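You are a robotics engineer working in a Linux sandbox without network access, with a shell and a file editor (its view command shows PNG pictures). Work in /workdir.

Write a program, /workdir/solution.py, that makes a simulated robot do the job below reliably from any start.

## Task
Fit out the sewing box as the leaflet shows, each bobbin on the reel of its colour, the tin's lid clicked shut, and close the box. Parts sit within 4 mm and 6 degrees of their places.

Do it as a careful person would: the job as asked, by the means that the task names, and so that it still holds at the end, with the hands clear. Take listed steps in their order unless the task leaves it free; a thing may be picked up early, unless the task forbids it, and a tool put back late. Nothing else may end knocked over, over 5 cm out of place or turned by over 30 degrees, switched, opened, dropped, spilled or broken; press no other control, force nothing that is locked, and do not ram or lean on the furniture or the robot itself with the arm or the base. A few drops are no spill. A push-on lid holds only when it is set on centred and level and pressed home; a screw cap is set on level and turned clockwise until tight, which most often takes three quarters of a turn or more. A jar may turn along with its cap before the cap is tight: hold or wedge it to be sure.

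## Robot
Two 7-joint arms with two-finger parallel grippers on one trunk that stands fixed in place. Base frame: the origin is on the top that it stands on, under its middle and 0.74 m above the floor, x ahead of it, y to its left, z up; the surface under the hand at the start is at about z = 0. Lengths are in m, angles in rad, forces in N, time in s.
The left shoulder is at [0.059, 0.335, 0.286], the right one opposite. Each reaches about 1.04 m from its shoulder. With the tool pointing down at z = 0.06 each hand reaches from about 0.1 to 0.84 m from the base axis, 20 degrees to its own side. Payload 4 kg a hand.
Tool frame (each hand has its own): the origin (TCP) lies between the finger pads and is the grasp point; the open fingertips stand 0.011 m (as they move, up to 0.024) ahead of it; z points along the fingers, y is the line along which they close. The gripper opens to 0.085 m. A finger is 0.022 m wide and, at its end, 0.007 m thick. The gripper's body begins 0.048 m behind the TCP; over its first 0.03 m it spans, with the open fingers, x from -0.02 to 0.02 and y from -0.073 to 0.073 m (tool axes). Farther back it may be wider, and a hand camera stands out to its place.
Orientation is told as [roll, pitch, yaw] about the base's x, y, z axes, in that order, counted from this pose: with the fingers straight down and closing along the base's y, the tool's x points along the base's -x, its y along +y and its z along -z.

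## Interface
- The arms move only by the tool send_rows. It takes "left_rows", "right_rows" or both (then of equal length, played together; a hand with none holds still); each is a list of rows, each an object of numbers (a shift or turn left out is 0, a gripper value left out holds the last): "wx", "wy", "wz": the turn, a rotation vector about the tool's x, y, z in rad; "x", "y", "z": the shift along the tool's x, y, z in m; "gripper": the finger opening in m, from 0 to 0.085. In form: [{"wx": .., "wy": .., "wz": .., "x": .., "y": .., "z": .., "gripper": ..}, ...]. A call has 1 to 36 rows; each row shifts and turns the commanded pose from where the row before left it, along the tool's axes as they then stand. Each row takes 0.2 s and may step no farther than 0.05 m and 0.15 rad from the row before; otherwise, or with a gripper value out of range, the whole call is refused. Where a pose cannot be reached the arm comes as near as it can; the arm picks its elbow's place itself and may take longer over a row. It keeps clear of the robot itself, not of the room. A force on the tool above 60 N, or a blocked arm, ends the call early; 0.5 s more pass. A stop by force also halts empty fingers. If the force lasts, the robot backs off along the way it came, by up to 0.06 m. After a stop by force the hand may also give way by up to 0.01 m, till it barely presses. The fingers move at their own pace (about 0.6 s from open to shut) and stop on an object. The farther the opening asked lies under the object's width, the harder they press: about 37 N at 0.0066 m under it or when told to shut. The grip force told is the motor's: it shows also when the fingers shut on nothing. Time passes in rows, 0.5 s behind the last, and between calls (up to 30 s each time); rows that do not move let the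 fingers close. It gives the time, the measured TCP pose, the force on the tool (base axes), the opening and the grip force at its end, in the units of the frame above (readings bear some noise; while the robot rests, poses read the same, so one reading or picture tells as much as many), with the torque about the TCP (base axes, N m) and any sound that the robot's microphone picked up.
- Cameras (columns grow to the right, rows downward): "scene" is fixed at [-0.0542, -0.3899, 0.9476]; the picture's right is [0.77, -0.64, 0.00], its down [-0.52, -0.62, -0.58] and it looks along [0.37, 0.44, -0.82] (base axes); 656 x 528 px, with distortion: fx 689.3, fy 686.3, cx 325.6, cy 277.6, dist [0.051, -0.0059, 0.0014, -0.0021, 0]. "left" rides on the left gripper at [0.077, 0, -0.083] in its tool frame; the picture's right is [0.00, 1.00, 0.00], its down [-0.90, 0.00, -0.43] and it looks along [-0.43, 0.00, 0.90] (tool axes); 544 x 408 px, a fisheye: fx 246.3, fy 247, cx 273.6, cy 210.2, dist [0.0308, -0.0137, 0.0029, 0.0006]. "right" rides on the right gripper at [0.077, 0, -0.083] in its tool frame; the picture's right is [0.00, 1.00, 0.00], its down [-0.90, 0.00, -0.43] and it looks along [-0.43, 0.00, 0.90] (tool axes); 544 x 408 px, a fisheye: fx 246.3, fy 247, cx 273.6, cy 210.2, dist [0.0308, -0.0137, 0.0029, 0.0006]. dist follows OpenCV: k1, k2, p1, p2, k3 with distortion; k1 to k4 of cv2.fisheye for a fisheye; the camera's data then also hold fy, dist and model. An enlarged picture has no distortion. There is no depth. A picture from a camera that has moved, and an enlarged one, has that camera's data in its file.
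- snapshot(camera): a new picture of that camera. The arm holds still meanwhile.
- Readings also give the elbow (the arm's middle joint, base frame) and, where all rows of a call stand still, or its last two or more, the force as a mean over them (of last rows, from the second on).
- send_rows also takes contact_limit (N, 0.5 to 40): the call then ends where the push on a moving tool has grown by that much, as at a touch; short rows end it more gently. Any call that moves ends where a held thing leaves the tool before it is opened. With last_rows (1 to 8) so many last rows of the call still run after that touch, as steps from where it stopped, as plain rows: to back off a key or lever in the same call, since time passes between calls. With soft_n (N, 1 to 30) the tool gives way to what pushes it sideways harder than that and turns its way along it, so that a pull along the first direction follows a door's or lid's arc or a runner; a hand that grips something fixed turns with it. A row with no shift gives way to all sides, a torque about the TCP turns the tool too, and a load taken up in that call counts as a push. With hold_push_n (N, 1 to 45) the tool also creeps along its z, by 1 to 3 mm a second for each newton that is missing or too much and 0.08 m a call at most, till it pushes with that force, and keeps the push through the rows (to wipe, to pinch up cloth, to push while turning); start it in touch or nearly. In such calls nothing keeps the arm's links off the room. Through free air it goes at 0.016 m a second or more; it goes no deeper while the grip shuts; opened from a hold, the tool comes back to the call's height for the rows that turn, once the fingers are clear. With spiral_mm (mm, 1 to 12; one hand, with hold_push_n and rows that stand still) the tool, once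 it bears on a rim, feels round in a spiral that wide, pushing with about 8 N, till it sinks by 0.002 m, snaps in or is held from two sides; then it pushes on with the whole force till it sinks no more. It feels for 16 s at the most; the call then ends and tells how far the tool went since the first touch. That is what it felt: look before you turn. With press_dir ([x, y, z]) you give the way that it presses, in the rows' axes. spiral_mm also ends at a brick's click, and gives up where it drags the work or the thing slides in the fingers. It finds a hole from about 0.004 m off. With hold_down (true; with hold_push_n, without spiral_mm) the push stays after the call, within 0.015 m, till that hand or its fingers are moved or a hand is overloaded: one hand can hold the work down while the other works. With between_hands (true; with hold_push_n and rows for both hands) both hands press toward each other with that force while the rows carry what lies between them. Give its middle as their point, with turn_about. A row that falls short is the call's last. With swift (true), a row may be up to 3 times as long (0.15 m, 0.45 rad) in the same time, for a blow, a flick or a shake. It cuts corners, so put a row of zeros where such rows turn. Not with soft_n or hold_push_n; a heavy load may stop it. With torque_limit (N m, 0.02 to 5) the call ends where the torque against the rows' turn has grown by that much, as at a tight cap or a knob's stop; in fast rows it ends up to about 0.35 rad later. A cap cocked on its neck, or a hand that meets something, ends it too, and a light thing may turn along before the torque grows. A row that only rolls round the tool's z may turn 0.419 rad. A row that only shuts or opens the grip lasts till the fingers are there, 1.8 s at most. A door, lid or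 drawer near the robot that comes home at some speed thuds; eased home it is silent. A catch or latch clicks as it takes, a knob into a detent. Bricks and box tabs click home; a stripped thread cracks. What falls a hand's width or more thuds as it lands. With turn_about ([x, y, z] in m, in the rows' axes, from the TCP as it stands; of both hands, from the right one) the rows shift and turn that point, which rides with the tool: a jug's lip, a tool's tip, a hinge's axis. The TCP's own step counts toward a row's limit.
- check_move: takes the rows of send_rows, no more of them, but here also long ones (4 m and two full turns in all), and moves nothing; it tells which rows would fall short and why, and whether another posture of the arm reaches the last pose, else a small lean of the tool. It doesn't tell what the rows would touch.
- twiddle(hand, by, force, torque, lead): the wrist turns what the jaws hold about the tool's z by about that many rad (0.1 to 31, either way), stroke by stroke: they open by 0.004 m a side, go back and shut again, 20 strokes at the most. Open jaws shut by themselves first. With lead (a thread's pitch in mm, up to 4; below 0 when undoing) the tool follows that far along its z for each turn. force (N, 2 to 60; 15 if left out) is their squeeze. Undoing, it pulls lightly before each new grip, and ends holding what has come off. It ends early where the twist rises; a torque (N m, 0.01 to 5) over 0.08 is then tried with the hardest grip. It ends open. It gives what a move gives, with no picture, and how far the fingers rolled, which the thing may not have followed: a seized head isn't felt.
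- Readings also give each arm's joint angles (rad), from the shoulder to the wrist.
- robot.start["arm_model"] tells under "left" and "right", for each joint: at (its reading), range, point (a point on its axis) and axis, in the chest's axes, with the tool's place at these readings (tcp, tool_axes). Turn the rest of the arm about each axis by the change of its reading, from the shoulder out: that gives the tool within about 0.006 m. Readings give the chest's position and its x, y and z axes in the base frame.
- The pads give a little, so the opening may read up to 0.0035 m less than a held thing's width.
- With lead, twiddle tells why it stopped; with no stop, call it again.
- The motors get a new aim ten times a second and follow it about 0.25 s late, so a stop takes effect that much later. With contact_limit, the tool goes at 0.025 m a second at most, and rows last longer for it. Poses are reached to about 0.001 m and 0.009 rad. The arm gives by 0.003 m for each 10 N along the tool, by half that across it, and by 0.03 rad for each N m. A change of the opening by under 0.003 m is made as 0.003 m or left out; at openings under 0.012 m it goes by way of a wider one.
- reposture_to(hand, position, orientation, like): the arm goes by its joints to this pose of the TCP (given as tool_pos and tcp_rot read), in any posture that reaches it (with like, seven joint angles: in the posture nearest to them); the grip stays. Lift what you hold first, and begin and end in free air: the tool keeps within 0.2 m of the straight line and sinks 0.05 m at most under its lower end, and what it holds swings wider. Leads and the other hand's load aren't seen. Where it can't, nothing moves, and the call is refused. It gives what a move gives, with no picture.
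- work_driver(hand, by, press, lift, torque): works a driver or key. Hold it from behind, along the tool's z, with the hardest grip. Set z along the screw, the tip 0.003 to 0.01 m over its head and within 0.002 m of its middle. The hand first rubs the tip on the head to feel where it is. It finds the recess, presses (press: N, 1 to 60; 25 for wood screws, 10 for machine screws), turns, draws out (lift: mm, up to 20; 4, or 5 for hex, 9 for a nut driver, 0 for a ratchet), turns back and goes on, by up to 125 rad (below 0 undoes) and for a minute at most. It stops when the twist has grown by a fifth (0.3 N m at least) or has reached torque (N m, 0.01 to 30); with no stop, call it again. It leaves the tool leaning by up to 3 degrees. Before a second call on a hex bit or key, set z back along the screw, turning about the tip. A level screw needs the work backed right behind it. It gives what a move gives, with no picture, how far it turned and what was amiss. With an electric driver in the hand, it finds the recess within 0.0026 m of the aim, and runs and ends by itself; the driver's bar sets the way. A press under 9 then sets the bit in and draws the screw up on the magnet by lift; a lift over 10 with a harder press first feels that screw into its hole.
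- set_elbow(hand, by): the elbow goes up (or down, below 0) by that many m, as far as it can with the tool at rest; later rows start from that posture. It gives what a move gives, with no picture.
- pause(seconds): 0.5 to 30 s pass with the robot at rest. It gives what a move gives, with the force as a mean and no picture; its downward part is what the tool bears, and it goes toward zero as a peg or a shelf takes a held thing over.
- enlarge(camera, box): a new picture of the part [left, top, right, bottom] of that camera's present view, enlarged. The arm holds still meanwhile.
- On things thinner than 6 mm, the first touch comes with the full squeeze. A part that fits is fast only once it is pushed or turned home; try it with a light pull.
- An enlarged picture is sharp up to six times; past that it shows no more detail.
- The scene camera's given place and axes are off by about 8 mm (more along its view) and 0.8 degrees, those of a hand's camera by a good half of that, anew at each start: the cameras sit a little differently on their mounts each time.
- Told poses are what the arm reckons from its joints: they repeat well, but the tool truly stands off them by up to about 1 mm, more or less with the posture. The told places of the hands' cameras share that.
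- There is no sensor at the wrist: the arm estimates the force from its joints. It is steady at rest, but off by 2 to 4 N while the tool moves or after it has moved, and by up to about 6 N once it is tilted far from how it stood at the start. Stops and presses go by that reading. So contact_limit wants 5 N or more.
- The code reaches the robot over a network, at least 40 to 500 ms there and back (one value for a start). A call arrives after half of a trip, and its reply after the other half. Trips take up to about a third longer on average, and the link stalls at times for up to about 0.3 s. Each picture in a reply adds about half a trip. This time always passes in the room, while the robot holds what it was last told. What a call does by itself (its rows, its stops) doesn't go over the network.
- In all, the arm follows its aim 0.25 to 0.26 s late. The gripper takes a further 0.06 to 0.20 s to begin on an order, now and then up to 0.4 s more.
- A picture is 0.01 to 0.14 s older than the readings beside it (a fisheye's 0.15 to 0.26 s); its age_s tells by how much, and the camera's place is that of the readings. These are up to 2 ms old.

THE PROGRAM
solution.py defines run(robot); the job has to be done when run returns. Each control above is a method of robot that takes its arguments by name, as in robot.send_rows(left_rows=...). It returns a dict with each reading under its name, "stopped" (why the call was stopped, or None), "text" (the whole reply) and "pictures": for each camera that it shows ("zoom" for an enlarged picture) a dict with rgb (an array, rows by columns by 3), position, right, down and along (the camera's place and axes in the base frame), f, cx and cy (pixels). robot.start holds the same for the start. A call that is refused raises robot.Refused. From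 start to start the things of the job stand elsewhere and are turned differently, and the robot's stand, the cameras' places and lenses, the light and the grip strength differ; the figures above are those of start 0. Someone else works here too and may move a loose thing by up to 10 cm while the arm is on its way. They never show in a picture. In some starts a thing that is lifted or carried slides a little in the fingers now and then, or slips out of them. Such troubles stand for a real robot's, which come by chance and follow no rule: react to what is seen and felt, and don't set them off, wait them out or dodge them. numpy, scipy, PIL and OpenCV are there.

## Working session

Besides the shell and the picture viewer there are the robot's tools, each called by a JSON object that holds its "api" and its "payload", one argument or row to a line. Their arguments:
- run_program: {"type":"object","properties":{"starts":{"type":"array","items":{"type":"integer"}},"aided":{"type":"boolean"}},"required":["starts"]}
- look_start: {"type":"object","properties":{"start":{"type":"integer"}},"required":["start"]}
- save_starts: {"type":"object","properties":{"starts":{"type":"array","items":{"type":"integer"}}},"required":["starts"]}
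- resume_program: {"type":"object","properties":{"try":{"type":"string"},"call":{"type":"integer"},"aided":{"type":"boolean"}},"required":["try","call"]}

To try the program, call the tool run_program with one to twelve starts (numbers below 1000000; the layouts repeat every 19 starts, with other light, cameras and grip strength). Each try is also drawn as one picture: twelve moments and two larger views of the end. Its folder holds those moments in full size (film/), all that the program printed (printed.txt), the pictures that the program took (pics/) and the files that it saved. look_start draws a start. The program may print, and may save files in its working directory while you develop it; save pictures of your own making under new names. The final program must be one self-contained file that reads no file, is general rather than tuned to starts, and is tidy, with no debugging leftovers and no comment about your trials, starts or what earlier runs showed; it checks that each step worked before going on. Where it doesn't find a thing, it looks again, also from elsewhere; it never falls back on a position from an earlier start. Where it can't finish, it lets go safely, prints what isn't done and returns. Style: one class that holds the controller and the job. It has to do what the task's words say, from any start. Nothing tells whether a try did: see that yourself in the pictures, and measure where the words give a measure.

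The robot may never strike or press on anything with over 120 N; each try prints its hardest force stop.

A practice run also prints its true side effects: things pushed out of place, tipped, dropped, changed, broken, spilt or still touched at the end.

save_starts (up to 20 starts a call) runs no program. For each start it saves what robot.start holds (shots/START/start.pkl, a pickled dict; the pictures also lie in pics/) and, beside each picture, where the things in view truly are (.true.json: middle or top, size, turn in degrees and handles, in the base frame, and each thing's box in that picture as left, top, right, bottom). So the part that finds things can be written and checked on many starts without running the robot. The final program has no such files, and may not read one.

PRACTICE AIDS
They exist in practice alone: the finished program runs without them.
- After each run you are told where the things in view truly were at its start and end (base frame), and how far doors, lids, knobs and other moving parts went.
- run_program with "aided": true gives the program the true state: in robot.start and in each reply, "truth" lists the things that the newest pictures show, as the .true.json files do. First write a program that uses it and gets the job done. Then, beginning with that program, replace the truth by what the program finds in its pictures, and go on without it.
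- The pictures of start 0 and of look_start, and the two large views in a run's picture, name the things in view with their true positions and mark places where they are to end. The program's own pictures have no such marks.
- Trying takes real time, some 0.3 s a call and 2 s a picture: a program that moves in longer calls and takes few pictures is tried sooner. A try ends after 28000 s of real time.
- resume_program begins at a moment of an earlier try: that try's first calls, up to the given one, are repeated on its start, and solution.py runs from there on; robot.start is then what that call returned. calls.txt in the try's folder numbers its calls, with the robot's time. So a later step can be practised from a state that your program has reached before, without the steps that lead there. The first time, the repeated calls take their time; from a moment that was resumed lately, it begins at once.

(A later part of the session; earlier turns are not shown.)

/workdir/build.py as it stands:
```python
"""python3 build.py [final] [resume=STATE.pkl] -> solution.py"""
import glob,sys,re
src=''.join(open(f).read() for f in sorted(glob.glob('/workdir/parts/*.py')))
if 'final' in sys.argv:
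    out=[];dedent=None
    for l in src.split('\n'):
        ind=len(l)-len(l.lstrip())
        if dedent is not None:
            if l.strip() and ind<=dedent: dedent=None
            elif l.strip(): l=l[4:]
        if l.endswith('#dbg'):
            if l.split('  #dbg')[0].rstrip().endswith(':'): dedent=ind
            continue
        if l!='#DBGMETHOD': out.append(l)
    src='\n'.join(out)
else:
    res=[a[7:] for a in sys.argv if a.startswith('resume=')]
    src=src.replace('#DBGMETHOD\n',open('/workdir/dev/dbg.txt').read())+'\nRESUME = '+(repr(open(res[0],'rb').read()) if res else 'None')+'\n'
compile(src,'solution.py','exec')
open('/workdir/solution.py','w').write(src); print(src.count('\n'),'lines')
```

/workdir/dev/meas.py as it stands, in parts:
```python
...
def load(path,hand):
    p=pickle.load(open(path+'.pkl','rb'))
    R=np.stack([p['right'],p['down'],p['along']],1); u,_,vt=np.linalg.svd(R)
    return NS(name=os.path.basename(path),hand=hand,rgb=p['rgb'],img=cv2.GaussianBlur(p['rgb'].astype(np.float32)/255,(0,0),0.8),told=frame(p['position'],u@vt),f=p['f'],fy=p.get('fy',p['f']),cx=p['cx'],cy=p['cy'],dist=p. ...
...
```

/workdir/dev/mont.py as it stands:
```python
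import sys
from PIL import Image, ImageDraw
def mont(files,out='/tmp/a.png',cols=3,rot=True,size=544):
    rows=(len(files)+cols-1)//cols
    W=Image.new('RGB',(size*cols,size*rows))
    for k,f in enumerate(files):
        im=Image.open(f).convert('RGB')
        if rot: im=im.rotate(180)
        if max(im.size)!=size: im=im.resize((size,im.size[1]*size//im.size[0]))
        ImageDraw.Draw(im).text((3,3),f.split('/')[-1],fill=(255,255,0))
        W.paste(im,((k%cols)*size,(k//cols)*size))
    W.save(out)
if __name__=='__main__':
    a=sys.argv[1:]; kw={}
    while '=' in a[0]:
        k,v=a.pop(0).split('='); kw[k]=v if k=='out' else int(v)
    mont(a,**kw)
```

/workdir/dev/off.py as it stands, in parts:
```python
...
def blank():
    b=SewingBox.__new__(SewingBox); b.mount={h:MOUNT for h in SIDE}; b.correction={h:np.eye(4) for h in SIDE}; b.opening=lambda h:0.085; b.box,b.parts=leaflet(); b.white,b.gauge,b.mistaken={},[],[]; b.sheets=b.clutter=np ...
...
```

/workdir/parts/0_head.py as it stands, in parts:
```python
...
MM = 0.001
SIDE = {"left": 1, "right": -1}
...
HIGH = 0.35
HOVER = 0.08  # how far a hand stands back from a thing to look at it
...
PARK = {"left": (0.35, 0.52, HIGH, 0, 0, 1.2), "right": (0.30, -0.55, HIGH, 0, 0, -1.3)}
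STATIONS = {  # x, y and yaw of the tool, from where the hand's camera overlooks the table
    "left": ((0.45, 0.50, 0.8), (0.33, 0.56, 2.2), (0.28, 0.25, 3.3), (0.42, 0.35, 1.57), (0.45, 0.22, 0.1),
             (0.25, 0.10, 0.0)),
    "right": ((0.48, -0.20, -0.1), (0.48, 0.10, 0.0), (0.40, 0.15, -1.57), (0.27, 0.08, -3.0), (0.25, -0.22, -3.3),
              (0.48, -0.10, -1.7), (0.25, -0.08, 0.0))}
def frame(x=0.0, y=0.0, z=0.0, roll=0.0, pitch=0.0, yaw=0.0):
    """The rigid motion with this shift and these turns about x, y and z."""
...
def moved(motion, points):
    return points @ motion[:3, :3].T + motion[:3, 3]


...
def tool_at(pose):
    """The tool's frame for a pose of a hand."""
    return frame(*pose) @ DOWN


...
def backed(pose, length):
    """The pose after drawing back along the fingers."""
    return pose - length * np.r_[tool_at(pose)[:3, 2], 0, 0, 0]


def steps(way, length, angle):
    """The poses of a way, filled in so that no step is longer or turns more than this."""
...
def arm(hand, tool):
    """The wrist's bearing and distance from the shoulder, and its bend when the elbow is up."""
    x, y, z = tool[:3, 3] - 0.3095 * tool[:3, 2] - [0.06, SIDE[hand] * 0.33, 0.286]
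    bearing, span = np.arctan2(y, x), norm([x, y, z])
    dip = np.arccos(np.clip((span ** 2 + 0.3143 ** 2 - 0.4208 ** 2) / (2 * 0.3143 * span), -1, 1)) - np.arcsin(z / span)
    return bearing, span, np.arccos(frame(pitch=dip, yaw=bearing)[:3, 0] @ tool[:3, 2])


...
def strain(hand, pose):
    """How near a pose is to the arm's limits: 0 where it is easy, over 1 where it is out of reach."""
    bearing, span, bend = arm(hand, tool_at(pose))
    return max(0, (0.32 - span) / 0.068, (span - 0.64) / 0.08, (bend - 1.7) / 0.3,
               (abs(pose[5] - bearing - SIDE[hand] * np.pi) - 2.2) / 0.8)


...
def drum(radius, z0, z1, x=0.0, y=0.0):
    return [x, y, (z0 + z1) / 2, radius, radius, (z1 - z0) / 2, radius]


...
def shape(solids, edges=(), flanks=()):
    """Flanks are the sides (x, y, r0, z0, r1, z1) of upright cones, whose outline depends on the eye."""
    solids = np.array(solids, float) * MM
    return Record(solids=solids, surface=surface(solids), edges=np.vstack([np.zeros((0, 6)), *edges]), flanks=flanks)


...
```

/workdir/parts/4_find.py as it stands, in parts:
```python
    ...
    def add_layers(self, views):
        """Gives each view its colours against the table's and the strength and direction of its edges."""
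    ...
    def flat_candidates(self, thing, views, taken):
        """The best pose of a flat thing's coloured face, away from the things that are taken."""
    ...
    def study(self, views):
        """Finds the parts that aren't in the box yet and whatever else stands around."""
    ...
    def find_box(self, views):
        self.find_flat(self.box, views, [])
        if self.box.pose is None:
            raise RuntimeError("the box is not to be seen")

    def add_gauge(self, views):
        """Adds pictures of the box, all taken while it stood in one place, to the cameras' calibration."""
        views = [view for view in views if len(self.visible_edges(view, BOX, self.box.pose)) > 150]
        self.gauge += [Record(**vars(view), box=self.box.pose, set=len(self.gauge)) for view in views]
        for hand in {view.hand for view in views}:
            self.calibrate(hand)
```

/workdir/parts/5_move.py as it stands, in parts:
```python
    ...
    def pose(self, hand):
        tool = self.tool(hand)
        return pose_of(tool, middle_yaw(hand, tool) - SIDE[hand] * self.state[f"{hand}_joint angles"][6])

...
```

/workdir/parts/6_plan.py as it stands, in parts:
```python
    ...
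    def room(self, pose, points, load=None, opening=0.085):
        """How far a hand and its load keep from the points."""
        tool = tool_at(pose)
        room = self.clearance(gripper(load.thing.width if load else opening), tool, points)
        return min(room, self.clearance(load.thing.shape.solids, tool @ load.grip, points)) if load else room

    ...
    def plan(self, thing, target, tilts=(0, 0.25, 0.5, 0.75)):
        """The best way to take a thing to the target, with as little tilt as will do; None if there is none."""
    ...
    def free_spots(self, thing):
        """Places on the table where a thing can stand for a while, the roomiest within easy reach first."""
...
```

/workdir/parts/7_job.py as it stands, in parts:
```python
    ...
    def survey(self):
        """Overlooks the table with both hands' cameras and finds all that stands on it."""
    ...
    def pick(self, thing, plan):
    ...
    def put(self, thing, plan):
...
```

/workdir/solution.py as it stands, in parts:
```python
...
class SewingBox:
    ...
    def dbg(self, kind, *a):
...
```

```bash
cd /workdir/dev && cat > t11.py <<'E'
from gt import *
for n in map(int,sys.argv[1:]):
    fn=f'/tmp/st{n}.pkl'
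    b=blank(); del b.opening; b.wall=0.70
    if not os.path.exists(fn):
        b.opening=lambda h:0.085
        V=survey(b,f'007_start{n}'); b.add_layers(V); b.box.pose=b.flat_candidates(b.box,V,[])[1]; b.add_gauge(V); b.find_box(V); b.study(V)
        pickle.dump(([t.pose for t in (b.box,*b.parts)],b.sheets,b.clutter),open(fn,'wb'))
    P,b.sheets,b.clutter=pickle.load(open(fn,'rb'))
    for t,p in zip((b.box,*b.parts),P): t.pose=p
    lid=b.parts[-1]; b.wall = max(b.wall, moved(lid.pose, lid.shape.surface)[:, 1].max() + 0.006)
    cur={h:np.array(PARK[h]) for h in SIDE}; b.pose=lambda h:cur[h]; b.reaches=lambda h,w:True
    b.dbg=lambda k,*a:None
    print('start',n)
    for h,S in STATIONS.items():
        print(h,[round(strain(h,np.array([x,y,HIGH,0,0,w])),2) for x,y,w in S],round(strain(h,np.array(PARK[h])),2))
    for t in b.parts:
        t0=time.time(); T=t.base.pose@t.place
        p=b.plan(t,T)
        if p is None:
            for s in b.free_spots(t):
                q=b.plan(t,s)
                if q: print('  relay',q.hand,np.round(q.pick,2),np.round(q.put,2),round(q.cost,2),round(q.room*1000,1)); t.pose=s; break
            p=b.plan(t,T)
        if p is None: print(t.name,'NONE',np.round(t.pose[:3,3],3))
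        else:
            print(f'{t.name:20s}',p.hand[0],np.round(p.pick[[0,1,2,4,5]],3),np.round(p.put[[2,5]],3),'cost',round(p.cost,2),'room',round(p.room*1000,1),f'{time.time()-t0:.1f}s')
            cur={h:np.array(PARK[h]) for h in SIDE}; cur[p.hand]=backed(p.put,HOVER)
        t.pose=T; t.done=True
E
(python3 t11.py 4 10 > /tmp/o1 2>&1 & python3 t11.py 11 12 > /tmp/o2 2>&1; wait); cat /tmp/o1 /tmp/o2 | grep -v '^flat\|^round\|^sheet\|^calib\|^ *-\?[0-9]'
```

```text
start 4
left [np.float64(0.69), 0, 0, 0, np.float64(0.71), np.float64(0.08)] 0.4
right [np.float64(0.68), np.float64(0.85), np.float64(0.71), 0, 0, 0, np.float64(0.03)] 0.48
long divider         l [0.456 0.418 0.049 0.    1.761] [0.052 1.571] cost 1.07 room 9.0 0.1s
left short divider   l [ 0.389  0.406  0.052 -0.25   1.757] [0.054 3.142] cost 1.35 room 8.9 0.2s
right short divider  l [0.423 0.411 0.05  0.    1.761] [0.052 3.142] cost 1.03 room 12.0 0.1s
peg rail             l [ 0.354 -0.095  0.06  -0.     1.584] [0.068 1.571] cost 0.63 room 12.0 0.1s
red reel             l [ 0.214 -0.135  0.042  0.     2.356] [0.056 1.571] cost 1.06 room 7.0 0.2s
yellow reel          l [ 0.27  -0.141  0.042  0.     1.047] [0.056 0.785] cost 0.98 room 6.2 0.2s
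green reel           l [ 0.224 -0.201  0.042  0.     1.833] [0.056 1.571] cost 0.86 room 7.0 0.2s
blue reel            l [ 0.08  -0.136  0.042  0.     1.309] [0.056 2.356] cost 0.94 room 6.2 0.2s
purple reel          l [ 0.278 -0.236  0.042  0.     1.309] [0.056 1.571] cost 0.86 room 7.0 0.2s
red bobbin           l [0.142 0.054 0.027 0.    2.618] [0.084 3.142] cost 1.74 room 3.4 0.2s
yellow bobbin        l [0.48  0.071 0.027 0.    1.833] [0.084 1.571] cost 1.5 room 3.4 0.2s
green bobbin         l [ 0.176 -0.222  0.027  0.     1.571] [0.084 1.571] cost 1.42 room 3.4 0.2s
blue bobbin          l [ 0.132 -0.253  0.027  0.     3.403] [0.084 3.142] cost 1.5 room 3.4 0.2s
purple bobbin        r [0.101 0.179 0.027 0.    0.   ] [0.084 0.   ] cost 1.57 room 3.4 0.2s
needle case          r [0.467 0.209 0.048 0.    0.   ] [0.056 0.   ] cost 0.99 room 12.0 0.2s
thimble              r [ 0.242  0.017  0.035  0.    -1.047] [ 0.043 -0.262] cost 1.34 room 5.4 0.3s
pincushion           r [ 0.439  0.141  0.03   0.    -3.665] [ 0.038 -3.927] cost 2.46 room 2.1 0.4s
button tin           l [ 0.094 -0.015  0.038 -0.5    2.618] [0.045 1.047] cost 2.62 room 4.6 1.3s
tin lid              r [ 0.489 -0.191  0.023  0.    -1.309] [ 0.052 -1.571] cost 1.01 room 6.0 0.9s
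box lid              l [0.133 0.576 0.102 0.    3.562] [0.123 4.712] cost 1.1 room 12.0 0.6s
start 10
left [np.float64(0.69), 0, 0, 0, np.float64(0.71), np.float64(0.08)] 0.4
right [np.float64(0.68), np.float64(0.85), np.float64(0.71), 0, 0, 0, np.float64(0.03)] 0.48
long divider         l [ 0.498  0.418  0.05  -0.     1.675] [0.053 3.119] cost 1.64 room 9.0 0.2s
left short divider   l [ 0.428  0.431  0.05  -0.     1.674] [0.053 1.549] cost 1.55 room 9.3 0.2s
right short divider  l [ 0.462  0.435  0.052 -0.25   1.674] [0.055 1.549] cost 1.98 room 12.0 0.2s
peg rail             r [ 0.321 -0.1    0.061 -0.    -1.541] [ 0.069 -0.022] cost 0.74 room 12.0 0.1s
red reel             r [ 0.457  0.168  0.042  0.    -0.   ] [ 0.057 -0.022] cost 0.84 room 7.0 0.3s
yellow reel          l [ 0.021 -0.201  0.042  0.     0.785] [0.057 2.334] cost 1.08 room 6.2 0.6s
green reel           r [ 0.516 -0.126  0.042  0.    -1.309] [ 0.057 -0.022] cost 0.96 room 7.0 0.4s
blue reel            r [ 0.14   0.006  0.042  0.    -2.356] [ 0.057 -2.378] cost 0.99 room 6.2 0.2s
purple reel          r [ 0.511 -0.077  0.042  0.    -1.833] [ 0.057 -3.164] cost 0.88 room 7.0 0.2s
red bobbin           l [ 0.238 -0.133  0.027  0.     1.309] [0.085 1.549] cost 1.53 room 3.4 0.2s
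yellow bobbin        l [ 0.479 -0.03   0.027  0.     1.571] [0.085 1.549] cost 1.42 room 3.4 0.2s
green bobbin         l [ 0.081 -0.05   0.029 -0.25   2.094] [0.087 1.549] cost 1.93 room 3.6 0.3s
blue bobbin          r [ 0.224 -0.029  0.027  0.    -0.   ] [ 0.085 -0.022] cost 1.57 room 3.4 0.2s
purple bobbin        l [ 0.125 -0.159  0.029 -0.25   1.833] [0.087 1.549] cost 1.98 room 3.6 0.3s
needle case          r [ 0.485  0.054  0.048  0.    -1.833] [ 0.057 -1.593] cost 0.7 room 12.0 0.5s
thimble              r [ 0.395  0.237  0.035  0.    -2.88 ] [ 0.044 -1.855] cost 1.53 room 5.4 0.4s
pincushion           r [ 0.464  0.272  0.037  0.25  -2.094] [ 0.046 -3.687] cost 2.35 room 3.3 0.8s
button tin           r [ 0.404 -0.097  0.03   0.    -3.927] [ 0.039 -3.949] cost 2.33 room 2.1 0.4s
tin lid              r [ 0.417  0.026  0.023  0.    -3.927] [ 0.053 -3.164] cost 0.93 room 6.0 0.2s
box lid              l [0.228 0.524 0.103 0.    3.249] [0.125 3.119] cost 1.39 room 12.0 0.3s
start 11
left [np.float64(0.69), 0, 0, 0, np.float64(0.71), np.float64(0.08)] 0.4
right [np.float64(0.68), np.float64(0.85), np.float64(0.71), 0, 0, 0, np.float64(0.03)] 0.48
long divider         l [ 0.446  0.414  0.051 -0.     1.482] [0.054 1.952] cost 1.33 room 9.0 0.1s
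left short divider   l [0.414 0.438 0.051 0.    1.485] [0.054 0.381] cost 0.76 room 8.9 0.1s
right short divider  l [0.378 0.421 0.051 0.    1.479] [0.054 3.523] cost 1.59 room 12.0 0.1s
peg rail             r [ 0.346 -0.144  0.061  0.    -1.569] [ 0.07 -1.19] cost 0.69 room 12.0 0.1s
red reel             l [ 0.069 -0.068  0.042  0.     1.833] [0.058 1.952] cost 0.94 room 7.0 1.1s
yellow reel          l [0.431 0.186 0.042 0.    1.309] [0.058 1.166] cost 1.12 room 6.2 0.2s
green reel           r [ 0.229 -0.055  0.042  0.     0.   ] [ 0.058 -1.19 ] cost 1.01 room 7.0 0.2s
blue reel            r [ 0.236 -0.133  0.042  0.     0.   ] [ 0.058 -0.404] cost 1.44 room 6.2 0.2s
purple reel          r [ 0.453  0.072  0.042  0.    -3.142] [ 0.058 -1.19 ] cost 1.0 room 7.0 0.2s
red bobbin           l [ 0.269 -0.214  0.027  0.     1.309] [0.086 1.952] cost 1.55 room 3.4 0.2s
yellow bobbin        l [ 0.223 -0.199  0.027  0.     1.309] [0.086 1.952] cost 1.57 room 3.4 0.1s
green bobbin         r [ 0.43  -0.103  0.027  0.    -3.403] [ 0.086 -2.761] cost 1.63 room 3.4 0.2s
blue bobbin          r [ 0.445 -0.259  0.029 -0.25  -1.833] [ 0.088 -2.761] cost 1.92 room 3.6 0.4s
purple bobbin        r [ 0.445  0.124  0.027  0.    -3.142] [ 0.086 -2.761] cost 1.45 room 3.4 0.1s
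needle case          l [ 0.07  -0.116  0.048  0.     0.524] [0.058 0.381] cost 1.13 room 12.0 0.6s
thimble              r [ 0.446 -0.033  0.035  0.    -3.142] [ 0.045 -3.022] cost 1.45 room 5.4 0.3s
pincushion           l [0.475 0.256 0.03  0.    1.309] [0.04  2.737] cost 2.48 room 2.1 0.3s
button tin           r [ 0.43  -0.184  0.037 -0.25  -3.665] [ 0.047 -3.808] cost 2.37 room 3.5 0.9s
tin lid              r [ 0.591 -0.138  0.023  0.    -3.927] [ 0.054 -3.808] cost 0.99 room 5.3 2.1s
box lid              l [ 0.11   0.501  0.106 -0.5    3.061] [0.128 1.952] cost 2.34 room 12.0 1.1s
start 12
left [np.float64(0.69), 0, 0, 0, np.float64(0.71), np.float64(0.08)] 0.4
right [np.float64(0.68), np.float64(0.85), np.float64(0.71), 0, 0, 0, np.float64(0.03)] 0.48
long divider NONE [0.369 0.184 0.004]
left short divider   l [ 0.434  0.444  0.053 -0.25   2.101] [0.055 3.144] cost 1.46 room 8.9 0.2s
right short divider  l [ 0.464  0.461  0.051 -0.     2.106] [0.053 3.144] cost 1.52 room 4.7 0.2s
peg rail             l [ 0.373 -0.128  0.06  -0.     1.55 ] [0.069 1.573] cost 0.63 room 12.0 0.1s
red reel             r [ 0.44  -0.205  0.042  0.    -1.309] [ 0.057 -1.569] cost 1.65 room 5.2 0.4s
yellow reel          r [ 0.46   0.005  0.042  0.    -3.142] [ 0.057 -2.354] cost 0.98 room 6.2 0.2s
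green reel           l [ 0.194 -0.168  0.042  0.     1.309] [0.057 1.573] cost 0.92 room 7.0 0.2s
blue reel            l [ 0.277 -0.025  0.042  0.     1.309] [0.057 2.358] cost 0.94 room 6.2 0.2s
purple reel          r [ 0.084  0.092  0.042  0.    -1.309] [ 0.057 -1.569] cost 0.92 room 7.0 0.7s
red bobbin           r [ 0.096  0.263  0.029 -0.25  -4.189] [ 0.087 -4.187] cost 2.77 room 3.5 0.3s
yellow bobbin        l [ 0.31  -0.321  0.027  0.     1.309] [0.085 1.573] cost 2.3 room 3.4 0.2s
green bobbin         l [ 0.196 -0.007  0.027  0.     1.309] [0.085 1.573] cost 1.44 room 3.4 0.2s
blue bobbin          l [ 0.232 -0.214  0.027  0.     1.571] [0.085 1.573] cost 1.42 room 3.4 0.2s
purple bobbin        l [0.421 0.156 0.027 0.    3.142] [0.085 3.144] cost 1.48 room 3.4 0.2s
needle case          r [0.469 0.205 0.048 0.    0.   ] [0.057 0.002] cost 1.11 room 12.0 0.3s
thimble              r [0.143 0.162 0.035 0.    0.   ] [0.044 0.002] cost 1.27 room 5.4 0.3s
pincushion           r [ 0.429  0.078  0.03   0.    -3.665] [ 0.039 -3.925] cost 2.48 room 2.1 0.4s
button tin           r [ 0.554 -0.159  0.03   0.    -4.712] [ 0.039 -2.354] cost 2.44 room 2.1 1.8s
tin lid              r [ 0.46  -0.12   0.023  0.    -3.403] [ 0.053 -1.569] cost 1.02 room 6.0 0.2s
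box lid              l [0.143 0.533 0.103 0.    1.723] [0.124 1.573] cost 1.7 room 12.0 0.3s
```

```bash
cd /workdir && cat > dev/sub.py <<'E'
def sub(f,a,b,all=False):
    f='/workdir/parts/'+[n for n in __import__('os').listdir('/workdir/parts') if n.startswith(str(f))][0]
    s=open(f).read(); assert s.count(a)==1 or (all and a in s),(f,s.count(a),a); open(f,'w').write(s.replace(a,b))
E
cd dev && python3 - <<'E'
from sub import sub
sub(1,'drum(47, 0, 340, 60, 330), drum(47, 0, 340, 60, -330)','drum(47, 0, 700, 60, 330), drum(47, 0, 700, 60, -330)')
sub(4,'''moved(inv(other.pose), cells[near])) > 6 * MM''','''moved(inv(other.pose), cells[near]) * [1, 1, 0]) > 6 * MM''')
sub(4,'''(0.003, 0.003, 0.0002, 1e-4, 1e-4, 0.03), 0.006)''','''(0.003, 0.003, 0, 0, 0, 0.03), 0.006)''')
sub(3,'''[0.01] * 3 + [0.0001] +''','''[0.01] * 3 +''')
sub(3,'''values[7:].reshape''','''values[6:].reshape''')
sub(3,'''frame(x, y, values[6], yaw=yaw)''','''frame(x, y, yaw=yaw)''')
sub(7,'''(0.002, 0.002, 0.0003, 1e-4, 1e-4, 0.02)''','''(0.002, 0.002, 0, 0, 0, 0.02)''')
sub(7,'''(0.001, 0.001, 0.0002, 1e-4, 1e-4, 0.01)''','''(0.001, 0.001, 0, 0, 0, 0.01)''')
sub(0,'''    bearing, span, bend = arm(hand, tool_at(pose))
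    return max(0, (0.32 - span) / 0.068, (span - 0.64) / 0.08, (bend - 1.7) / 0.3,
               (abs(pose[5] - bearing - SIDE[hand] * np.pi) - 2.2) / 0.8)
''','''    bearing, span, bend = arm(hand, tool_at(pose))
    mast = np.array([-0.07, -SIDE[hand] * 0.33])
    along = np.array([np.cos(bearing), np.sin(bearing)])
    apart = norm(mast - along * np.clip(mast @ along, 0, span))
    return max(0, (0.32 - span) / 0.068, (span - 0.64) / 0.08, (bend - 1.7) / 0.3, (0.17 - apart) / 0.07,
               (abs(pose[5] - bearing - SIDE[hand] * np.pi) - 2.2) / 0.8)
''')
sub(6,'2 * abs(tilt)','3 * abs(tilt)')
sub(6,'2.5 + 4 * tilt','3 + 4 * tilt')
sub(6,'''            return False
        there''','''            self.dbg('sweep', [round(min(self.room(pose, points, carried, thing.width + spare) for pose in steps(way, 0.015, 1)), 4) for way, carried, spare in sweeps])  #dbg
            return False
        there''')
sub(6,'''        return bool(across) and''','''        self.dbg('routes', there and len(there), across and len(across))  #dbg
        return bool(across) and''')
E
sed -i 's/    b.dbg=lambda k,\*a:None/    b.dbg=lambda k,*a:(k=="sweep" or k=="routes" and not a[1]) and print("   ",k,*a)/' t11.py
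rm /tmp/st*.pkl; (python3 t11.py 4 10 > /tmp/o1 2>&1 & python3 t11.py 11 12 > /tmp/o2 2>&1; wait); cat /tmp/o1 /tmp/o2 | grep -v '^round\|^sheet\|^ *-\?[0-9]\|^left \[\|^right \[' | grep -v 'reel  .* 0\.  \|bobbin .* 0\.  \|needle\|thimble'| cut -c1-150
```

```text
calibrate right [ 2.6  2.8 -0.3 -0.4  2.9  0.9 -0.9 -3.2 -1.6] [0.78 0.78 0.79 0.8  0.79 0.8  0.81 0.72 0.8  0.78]
calibrate left [ 4.3  5.6 -3.1 11.4 -4.  -3.7 -2.  -2.   1.8] [0.83 0.76 0.85 0.8  0.77 0.8  0.78 0.82 0.84 0.83 0.8 ]
flat box 0.66 [np.float64(0.745), np.float64(0.616)] [0.2856 0.1844] -90.0
flat long divider 0.55 [np.float64(0.682)] [0.4561 0.4183] -79.1
flat left short divider 0.85 [np.float64(0.663), np.float64(0.675)] [0.3892 0.4048] -259.3
flat right short divider 0.84 [np.float64(0.687), np.float64(0.693)] [0.4227 0.4112] -259.1
flat peg rail 0.76 [np.float64(0.852)] [ 0.3545 -0.095 ] -89.3
flat box lid 0.57 [np.float64(0.653)] [0.1334 0.5762] 24.1
start 4
long divider         l [0.456 0.418 0.05  0.    1.761] [0.053 1.571] cost 1.06 room 9.1 0.1s
left short divider   l [ 0.389  0.406  0.052 -0.25   1.757] [0.055 3.142] cost 1.6 room 8.8 0.2s
right short divider  l [0.423 0.411 0.05  0.    1.761] [0.053 3.142] cost 1.02 room 12.0 0.1s
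peg rail             l [ 0.354 -0.095  0.06   0.     1.584] [0.069 1.571] cost 0.63 room 12.0 0.1s
blue reel            l [ 0.08  -0.136  0.044 -0.25   3.142] [0.058 1.571] cost 2.11 room 5.3 0.6s
pincushion           r [ 0.439  0.141  0.03   0.    -3.665] [ 0.038 -3.927] cost 2.47 room 2.1 0.4s
    sweep [np.float64(0.0061), np.float64(0.0008), np.float64(0.0042), np.float64(0.0035)]
    sweep [np.float64(0.0061), np.float64(0.0008), np.float64(0.0041), np.float64(0.0035)]
    sweep [np.float64(0.0061), np.float64(0.0008), np.float64(0.0038), np.float64(0.0025)]
    sweep [np.float64(0.0061), np.float64(0.0008), np.float64(0.0041), np.float64(0.0024)]
    sweep [np.float64(0.0061), np.float64(0.0008), np.float64(0.0041), np.float64(0.0024)]
    sweep [np.float64(0.0061), np.float64(0.0008), np.float64(0.0038), np.float64(0.0025)]
    sweep [np.float64(0.0061), np.float64(0.0008), np.float64(0.0042), np.float64(0.0024)]
    sweep [np.float64(0.0061), np.float64(0.0008), np.float64(0.0035), np.float64(0.002)]
button tin           r [ 0.094 -0.014  0.038  0.5   -0.262] [ 0.046 -2.094] cost 3.19 room 4.6 2.2s
tin lid              r [ 0.489 -0.191  0.023  0.    -1.833] [ 0.053 -1.571] cost 0.92 room 6.0 0.2s
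box lid              l [0.133 0.576 0.102 0.    3.562] [0.124 4.713] cost 1.1 room 12.0 0.6s
calibrate right [ -1.2   2.3  -0.1   1.8   2.3   1.6   4.   -1.5 -77.9] [0.69 0.65 0.72 0.64 0.74 0.64 0.62 0.65 0.64 0.63]
calibrate left [ -0.9   0.8   4.3  -1.   -6.2  10.    3.3  -2.1 -79.3] [0.64 0.69 0.63 0.65 0.85 0.67 0.68 0.78 0.61 0.63]
flat box 0.68 [np.float64(0.664), np.float64(0.788)] [0.2225 0.1607] -181.3
flat long divider 0.48 [np.float64(0.727)] [0.4961 0.4377] -84.0
flat left short divider 0.81 [np.float64(0.683), np.float64(0.707)] [0.4279 0.4311] -264.1
flat right short divider 0.79 [np.float64(0.715), np.float64(0.751)] [0.4621 0.4346] -264.1
flat peg rail 0.77 [np.float64(0.801)] [ 0.3207 -0.1002] -88.3
flat box lid 0.63 [np.float64(0.76)] [0.2279 0.5248] 6.2
start 10
long divider         l [0.498 0.418 0.05  0.    1.675] [0.053 3.119] cost 1.64 room 9.1 0.2s
left short divider   l [0.428 0.431 0.05  0.    1.674] [0.053 1.548] cost 1.55 room 9.3 0.2s
right short divider  l [ 0.462  0.435  0.052 -0.25   1.674] [0.055 1.548] cost 2.23 room 12.0 0.2s
peg rail             r [ 0.321 -0.1    0.06   0.    -1.541] [ 0.069 -0.022] cost 0.74 room 12.0 0.1s
yellow reel          l [ 0.026 -0.2    0.044 -0.5    3.403] [0.059 3.119] cost 2.87 room 5.3 1.0s
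green bobbin         l [ 0.081 -0.051  0.029 -0.25   2.618] [0.087 3.119] cost 2.5 room 3.6 0.4s
purple bobbin        l [ 0.125 -0.16   0.029 -0.25   3.142] [0.087 2.334] cost 2.36 room 3.5 0.4s
pincushion           l [0.463 0.271 0.03  0.    1.047] [0.038 0.763] cost 2.69 room 2.1 0.4s
button tin           r [ 0.402 -0.096  0.037 -0.25  -3.403] [ 0.046 -2.64 ] cost 2.7 room 3.5 1.3s
tin lid              r [ 0.417  0.026  0.023  0.    -3.142] [ 0.053 -3.164] cost 1.43 room 6.0 0.3s
box lid              l [0.228 0.525 0.102 0.    3.249] [0.124 3.119] cost 1.39 room 12.0 0.4s
calibrate left [ 1.7 -0.7 -3.3  1.3 -5.   1.6 -1.3 -3.2 26.4] [0.63 0.73 0.64 0.58 0.61 0.77 0.61 0.7  0.69 0.65 0.63]
calibrate right [-1.1 -0.  -2.2  1.1  1.7 -1.2 -1.9 -0.7 26.5] [0.57 0.61 0.61 0.68 0.6  0.69 0.61 0.57]
flat box 0.65 [np.float64(0.602), np.float64(0.679)] [0.2531 0.167 ] -248.2
flat long divider 0.76 [np.float64(0.717)] [0.4476 0.434 ] 84.9
flat left short divider 0.86 [np.float64(0.718), np.float64(0.709)] [0.4137 0.4382] 85.1
flat right short divider 0.82 [np.float64(0.758), np.float64(0.76)] [0.3799 0.441 ] -95.2
flat peg rail 0.81 [np.float64(0.757)] [ 0.3461 -0.1435] -89.9
flat box lid 0.66 [np.float64(0.667)] [0.1038 0.5018] -4.6
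start 11
long divider         l [0.446 0.414 0.05  0.    1.482] [0.053 1.952] cost 1.34 room 9.0 0.1s
left short divider   l [0.414 0.438 0.05  0.    1.485] [0.053 0.381] cost 0.76 room 8.9 0.1s
right short divider  l [0.378 0.421 0.05  0.    1.479] [0.053 3.523] cost 1.61 room 12.0 0.1s
peg rail             r [ 0.346 -0.143  0.06   0.    -1.569] [ 0.069 -1.189] cost 0.7 room 12.0 0.1s
red reel             l [ 0.068 -0.067  0.054 -0.25   2.356] [0.068 1.952] cost 2.56 room 7.6 0.5s
blue bobbin          r [ 0.445 -0.259  0.029 -0.25  -1.833] [ 0.087 -2.76 ] cost 2.17 room 3.6 0.3s
pincushion           l [0.475 0.256 0.03  0.    1.309] [0.038 2.738] cost 2.48 room 2.1 0.4s
button tin           r [ 0.431 -0.185  0.03   0.    -2.88 ] [ 0.039 -1.975] cost 2.52 room 2.1 0.6s
tin lid              r [ 0.591 -0.138  0.023  0.    -1.047] [ 0.053 -1.189] cost 0.94 room 6.0 0.5s
box lid              l [ 0.109  0.501  0.105 -0.5    3.061] [0.127 1.952] cost 2.84 room 12.0 1.2s
calibrate left [-1.3  2.5  2.6 -1.1  0.7 10.5 -5.7  7.  -0.3] [0.83 0.75 0.82 0.8  0.78 0.83 0.79 0.83 0.85 0.81 0.8 ]
calibrate right [  6.2   3.4 -12.4   0.   -2.1  -4.8  -4.3   7.5   1.6] [0.72 0.65 0.72 0.62 0.72 0.64 0.74 0.74 0.76 0.78]
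flat box 0.67 [np.float64(0.703), np.float64(0.597)] [0.2851 0.1853] -89.9
flat long divider 0.42 [np.float64(0.682)] [0.4932 0.4784] -59.7
flat left short divider 0.67 [np.float64(0.409), np.float64(0.386)] [0.5196 0.4124] -65.5
flat right short divider 0.65 [np.float64(0.625), np.float64(0.659)] [0.4346 0.4439] -239.7
flat peg rail 0.78 [np.float64(0.726)] [ 0.3728 -0.1277] -91.2
flat box lid 0.7 [np.float64(0.727)] [0.1428 0.5334] -81.3
start 12
    sweep [np.float64(0.0041), np.float64(0.0005), np.float64(0.0113), np.float64(0.0103)]
    sweep [np.float64(0.0041), np.float64(0.0005), np.float64(0.0113), np.float64(0.0103)]
    sweep [np.float64(0.0041), np.float64(0.0005), np.float64(0.0113), np.float64(0.0103)]
    sweep [np.float64(0.0041), np.float64(0.0005), np.float64(0.0113), np.float64(0.0103)]
    sweep [np.float64(0.0041), np.float64(0.0005), np.float64(0.0123), np.float64(0.0107)]
    sweep [np.float64(0.0041), np.float64(0.0005), np.float64(0.0123), np.float64(0.0107)]
    sweep [np.float64(0.0041), np.float64(0.0005), np.float64(0.0123), np.float64(0.0107)]
    sweep [np.float64(0.0041), np.float64(0.0005), np.float64(0.0123), np.float64(0.0107)]
    sweep [np.float64(0.0039), np.float64(0.0005), np.float64(0.0114), np.float64(0.0104)]
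    sweep [np.float64(0.0039), np.float64(0.0005), np.float64(0.0114), np.float64(0.0104)]
    sweep [np.float64(0.0034), np.float64(0.0005), np.float64(0.0114), np.float64(0.0104)]
    sweep [np.float64(0.0044), np.float64(0.0005), np.float64(0.0156), np.float64(0.0142)]
    sweep [np.float64(0.0044), np.float64(0.0005), np.float64(0.0156), np.float64(0.0142)]
    sweep [np.float64(0.0034), np.float64(0.0005), np.float64(0.0114), np.float64(0.0104)]
    sweep [np.float64(0.0033), np.float64(0.0005), np.float64(0.0149), np.float64(0.013)]
    sweep [np.float64(0.0033), np.float64(0.0005), np.float64(0.0149), np.float64(0.013)]
    sweep [np.float64(-0.0132), np.float64(-0.012), np.float64(0.0179), np.float64(0.0163)]
    sweep [np.float64(0.004), np.float64(0.0005), np.float64(0.0114), np.float64(0.0103)]
    sweep [np.float64(0.0039), np.float64(0.0005), np.float64(0.0114), np.float64(0.0104)]
    sweep [np.float64(-0.0132), np.float64(-0.012), np.float64(0.0179), np.float64(0.0163)]
    sweep [np.float64(0.0034), np.float64(0.0005), np.float64(0.0114), np.float64(0.0104)]
    sweep [np.float64(0.0039), np.float64(0.0005), np.float64(0.0114), np.float64(0.0104)]
    sweep [np.float64(0.0034), np.float64(0.0005), np.float64(0.0114), np.float64(0.0104)]
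    sweep [np.float64(0.0033), np.float64(0.0005), np.float64(0.0149), np.float64(0.013)]
    sweep [np.float64(0.004), np.float64(0.0005), np.float64(0.0114), np.float64(0.0103)]
    sweep [np.float64(-0.0015), np.float64(0.0005), np.float64(0.0114), np.float64(0.0103)]
    sweep [np.float64(-0.0015), np.float64(0.0005), np.float64(0.0114), np.float64(0.0103)]
    sweep [np.float64(0.0011), np.float64(0.0005), np.float64(0.015), np.float64(0.0132)]
    sweep [np.float64(0.0041), np.float64(0.0005), np.float64(0.0113), np.float64(0.0103)]
    sweep [np.float64(0.0041), np.float64(0.0005), np.float64(0.0113), np.float64(0.0103)]
    sweep [np.float64(0.0041), np.float64(0.0005), np.float64(0.0113), np.float64(0.0103)]
    sweep [np.float64(0.0041), np.float64(0.0005), np.float64(0.0113), np.float64(0.0103)]
    sweep [np.float64(0.0041), np.float64(0.0005), np.float64(0.0123), np.float64(0.0107)]
    sweep [np.float64(0.0041), np.float64(0.0005), np.float64(0.0123), np.float64(0.0107)]
    sweep [np.float64(0.0041), np.float64(0.0005), np.float64(0.0123), np.float64(0.0107)]
    sweep [np.float64(0.0041), np.float64(0.0005), np.float64(0.0123), np.float64(0.0107)]
    sweep [np.float64(0.0039), np.float64(0.0005), np.float64(0.0114), np.float64(0.0104)]
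    sweep [np.float64(0.0039), np.float64(0.0005), np.float64(0.0114), np.float64(0.0104)]
    sweep [np.float64(0.0034), np.float64(0.0005), np.float64(0.0114), np.float64(0.0104)]
    sweep [np.float64(0.0044), np.float64(0.0005), np.float64(0.0156), np.float64(0.0142)]
    sweep [np.float64(0.0044), np.float64(0.0005), np.float64(0.0156), np.float64(0.0142)]
    sweep [np.float64(0.0034), np.float64(0.0005), np.float64(0.0114), np.float64(0.0104)]
    sweep [np.float64(0.0033), np.float64(0.0005), np.float64(0.0149), np.float64(0.013)]
    sweep [np.float64(0.0033), np.float64(0.0005), np.float64(0.0149), np.float64(0.013)]
    sweep [np.float64(-0.0132), np.float64(-0.012), np.float64(0.0179), np.float64(0.0163)]
    sweep [np.float64(0.004), np.float64(0.0005), np.float64(0.0114), np.float64(0.0103)]
    sweep [np.float64(0.0039), np.float64(0.0005), np.float64(0.0114), np.float64(0.0104)]
    sweep [np.float64(-0.0132), np.float64(-0.012), np.float64(0.0179), np.float64(0.0163)]
    sweep [np.float64(0.0034), np.float64(0.0005), np.float64(0.0114), np.float64(0.0104)]
    sweep [np.float64(0.0039), np.float64(0.0005), np.float64(0.0114), np.float64(0.0104)]
    sweep [np.float64(0.0034), np.float64(0.0005), np.float64(0.0114), np.float64(0.0104)]
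    sweep [np.float64(0.0033), np.float64(0.0005), np.float64(0.0149), np.float64(0.013)]
    sweep [np.float64(0.004), np.float64(0.0005), np.float64(0.0114), np.float64(0.0103)]
    sweep [np.float64(-0.0015), np.float64(0.0005), np.float64(0.0114), np.float64(0.0103)]
    sweep [np.float64(-0.0015), np.float64(0.0005), np.float64(0.0114), np.float64(0.0103)]
    sweep [np.float64(0.0011), np.float64(0.0005), np.float64(0.015), np.float64(0.0132)]
long divider NONE [0.493 0.478 0.006]
left short divider   l [ 0.52   0.412  0.052 -0.25   5.139] [0.055 3.143] cost 1.79 room 10.9 0.2s
right short divider  l [0.435 0.444 0.05  0.    2.099] [0.053 3.143] cost 1.66 room 4.1 0.2s
peg rail             l [ 0.373 -0.128  0.06   0.     1.55 ] [0.069 1.573] cost 0.63 room 12.0 0.1s
purple reel          r [ 0.083  0.092  0.044 -0.25  -2.88 ] [ 0.058 -1.569] cost 1.96 room 7.0 0.6s
red bobbin           r [ 0.096  0.263  0.029 -0.25  -4.189] [ 0.087 -4.187] cost 3.51 room 3.5 0.3s
pincushion           r [ 0.429  0.078  0.03   0.    -3.665] [ 0.038 -3.925] cost 2.48 room 2.1 0.5s
button tin           r [ 0.554 -0.159  0.03   0.    -4.712] [ 0.039 -2.354] cost 2.44 room 2.1 2.1s
tin lid              r [ 0.46  -0.12   0.023  0.    -3.403] [ 0.053 -1.569] cost 1.02 room 6.0 0.2s
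box lid              l [0.143 0.533 0.102 0.    1.723] [0.124 1.573] cost 1.71 room 12.0 0.3s
```

```bash
cd /workdir && python3 build.py
```

```text
1154 lines
```

{"api": "run_program", "payload": {
  "starts": [0]
}}

```text
start 0: the program crashed; ended at 243 s after 156 calls; force stops 0; side effects: sb short0 is still touched; picture: runs/008_start0/film.png
truly, at the start (base frame, m): sewing box middle [0.285, 0.185, 0.018], turned -90.0 degrees; long divider middle [0.484, 0.49, 0.026], turned -87.0 degrees; short divider middle [0.45, 0.488, 0.026], turned -87.0 degrees; short divider middle [0.416, 0.486, 0.026], turned -87.0 degrees; peg rail middle [0.357, -0.113, 0.034], turned -92.0 degrees; cotton reel middle [0.433, -0.042, 0.022], turned 144.0 degrees; full bobbin middle [0.287, -0.342, 0.006], turned -38.0 degrees; cotton reel middle [0.424, 0.159, 0.022], turned -18.0 degrees; full bobbin middle [0.13, -0.125, 0.006], turned -11.0 degrees; cotton reel middle [0.245, -0.145, 0.022], turned -136.0 degrees; full bobbin middle [0.229, 0.01, 0.006], turned 89.0 degrees; cotton reel middle [0.109, 0.167, 0.022], turned -173.0 degrees; full bobbin middle [0.455, -0.102, 0.006], turned 33.0 degrees; cotton reel middle [0.43, 0.108, 0.022], turned 127.0 degrees; full bobbin middle [0.28, 0.351, 0.006], turned -77.0 degrees; felt pincushion middle [0.434, 0.356, 0.018], turned -89.0 degrees
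truly, at the end (base frame, m): sewing box middle [0.285, 0.185, 0.018], turned -90.0 degrees; long divider middle [0.293, 0.186, 0.028], turned -90.0 degrees; short divider middle [0.255, 0.146, 0.046], turned 1.0 degrees; short divider middle [0.255, 0.225, 0.028], turned 0.0 degrees; peg rail middle [0.357, -0.113, 0.034], turned -92.0 degrees; cotton reel middle [0.433, -0.042, 0.022], turned 144.0 degrees; full bobbin middle [0.287, -0.342, 0.006], turned -38.0 degrees; cotton reel middle [0.424, 0.159, 0.022], turned -18.0 degrees; full bobbin middle [0.13, -0.125, 0.006], turned -11.0 degrees; cotton reel middle [0.245, -0.145, 0.022], turned -136.0 degrees; full bobbin middle [0.229, 0.01, 0.006], turned 89.0 degrees; cotton reel middle [0.109, 0.167, 0.022], turned -173.0 degrees; full bobbin middle [0.455, -0.102, 0.006], turned 33.0 degrees; cotton reel middle [0.43, 0.108, 0.022], turned 127.0 degrees; full bobbin middle [0.28, 0.351, 0.006], turned -77.0 degrees; felt pincushion middle [0.434, 0.356, 0.018], turned -89.0 degrees
Traceback (most recent call last):
  File "solution.py", line 1152, in run
    SewingBox(robot).run()
    ~~~~~~~~~~~~~~~~~~~~^^
  File "solution.py", line 1098, in run
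    self.fit_in(thing)
    ~~~~~~~~~~~^^^^^^^
  File "solution.py", line 1089, in fit_in
    self.put(thing, plan)
    ~~~~~~~~^^^^^^^^^^^^^
  File "solution.py", line 1051, in put
    raise RuntimeError(f"the {thing.name} doesn't go home")
RuntimeError: the right short divider doesn't go home
```

```bash
cd /workdir/runs/008_start0 && grep -v '^   \[' log.txt | head -60 | cut -c1-220; echo ....; awk '/=== long/,0' log.txt | cut -c1-230 | head -120
```

```text
....grep: log.txt: binary file matches
```

```bash
cd /workdir/runs/008_start0 && ls | head -50; ls -la log.txt; head -c 300 log.txt | od -c | head; tail -c 1500 log.txt | tr -d '\0'
```

```text
calls.txt
f001.jpg
f002.jpg
f003.jpg
f004.jpg
f005.jpg
f006.jpg
f007.jpg
f008.jpg
f009.jpg
f010.jpg
f011.jpg
f012.jpg
f013.jpg
f014.jpg
f015.jpg
f016.jpg
f017.jpg
f018.jpg
f019.jpg
f020.jpg
film
film.png
log.txt
pics
printed.txt
solution.py
state_00095.5.pkl
state_00166.3.pkl
state_00211.0.pkl
survey0.pkl
-rw-r--r-- 1 agent agent 25015 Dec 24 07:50 log.txt
0000000  \0  \0  \0  \0  \0  \0  \0  \0  \0  \0  \0  \0  \0  \0  \0  \0
*
0000440  \0  \0  \0  \0  \0  \0  \0  \0  \0  \0  \0  \0
0000454
  lower 0.004 [-0.3  0.4 17.8 -0.1  0.3  7.7]
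```

```bash
cd /workdir && python3 - <<'E'
s=open('dev/dbg.txt').read()
s=s.replace("""        d = self.__dict__.setdefault('_d', Record(n=0, t0=time.time(), log=open('log.txt', 'w', buffering=1), saved=0))
""","""        if not hasattr(self, '_d'):
            self._d = Record(n=0, t0=time.time(), log=open('log.txt', 'w', buffering=1), saved=0)
        d = self._d
""")
open('dev/dbg.txt','w').write(s)
E
cd runs/008_start0 && python3 ../../dev/mont.py cols=5 size=400 f0*.jpg
```

```text
(no output)
```

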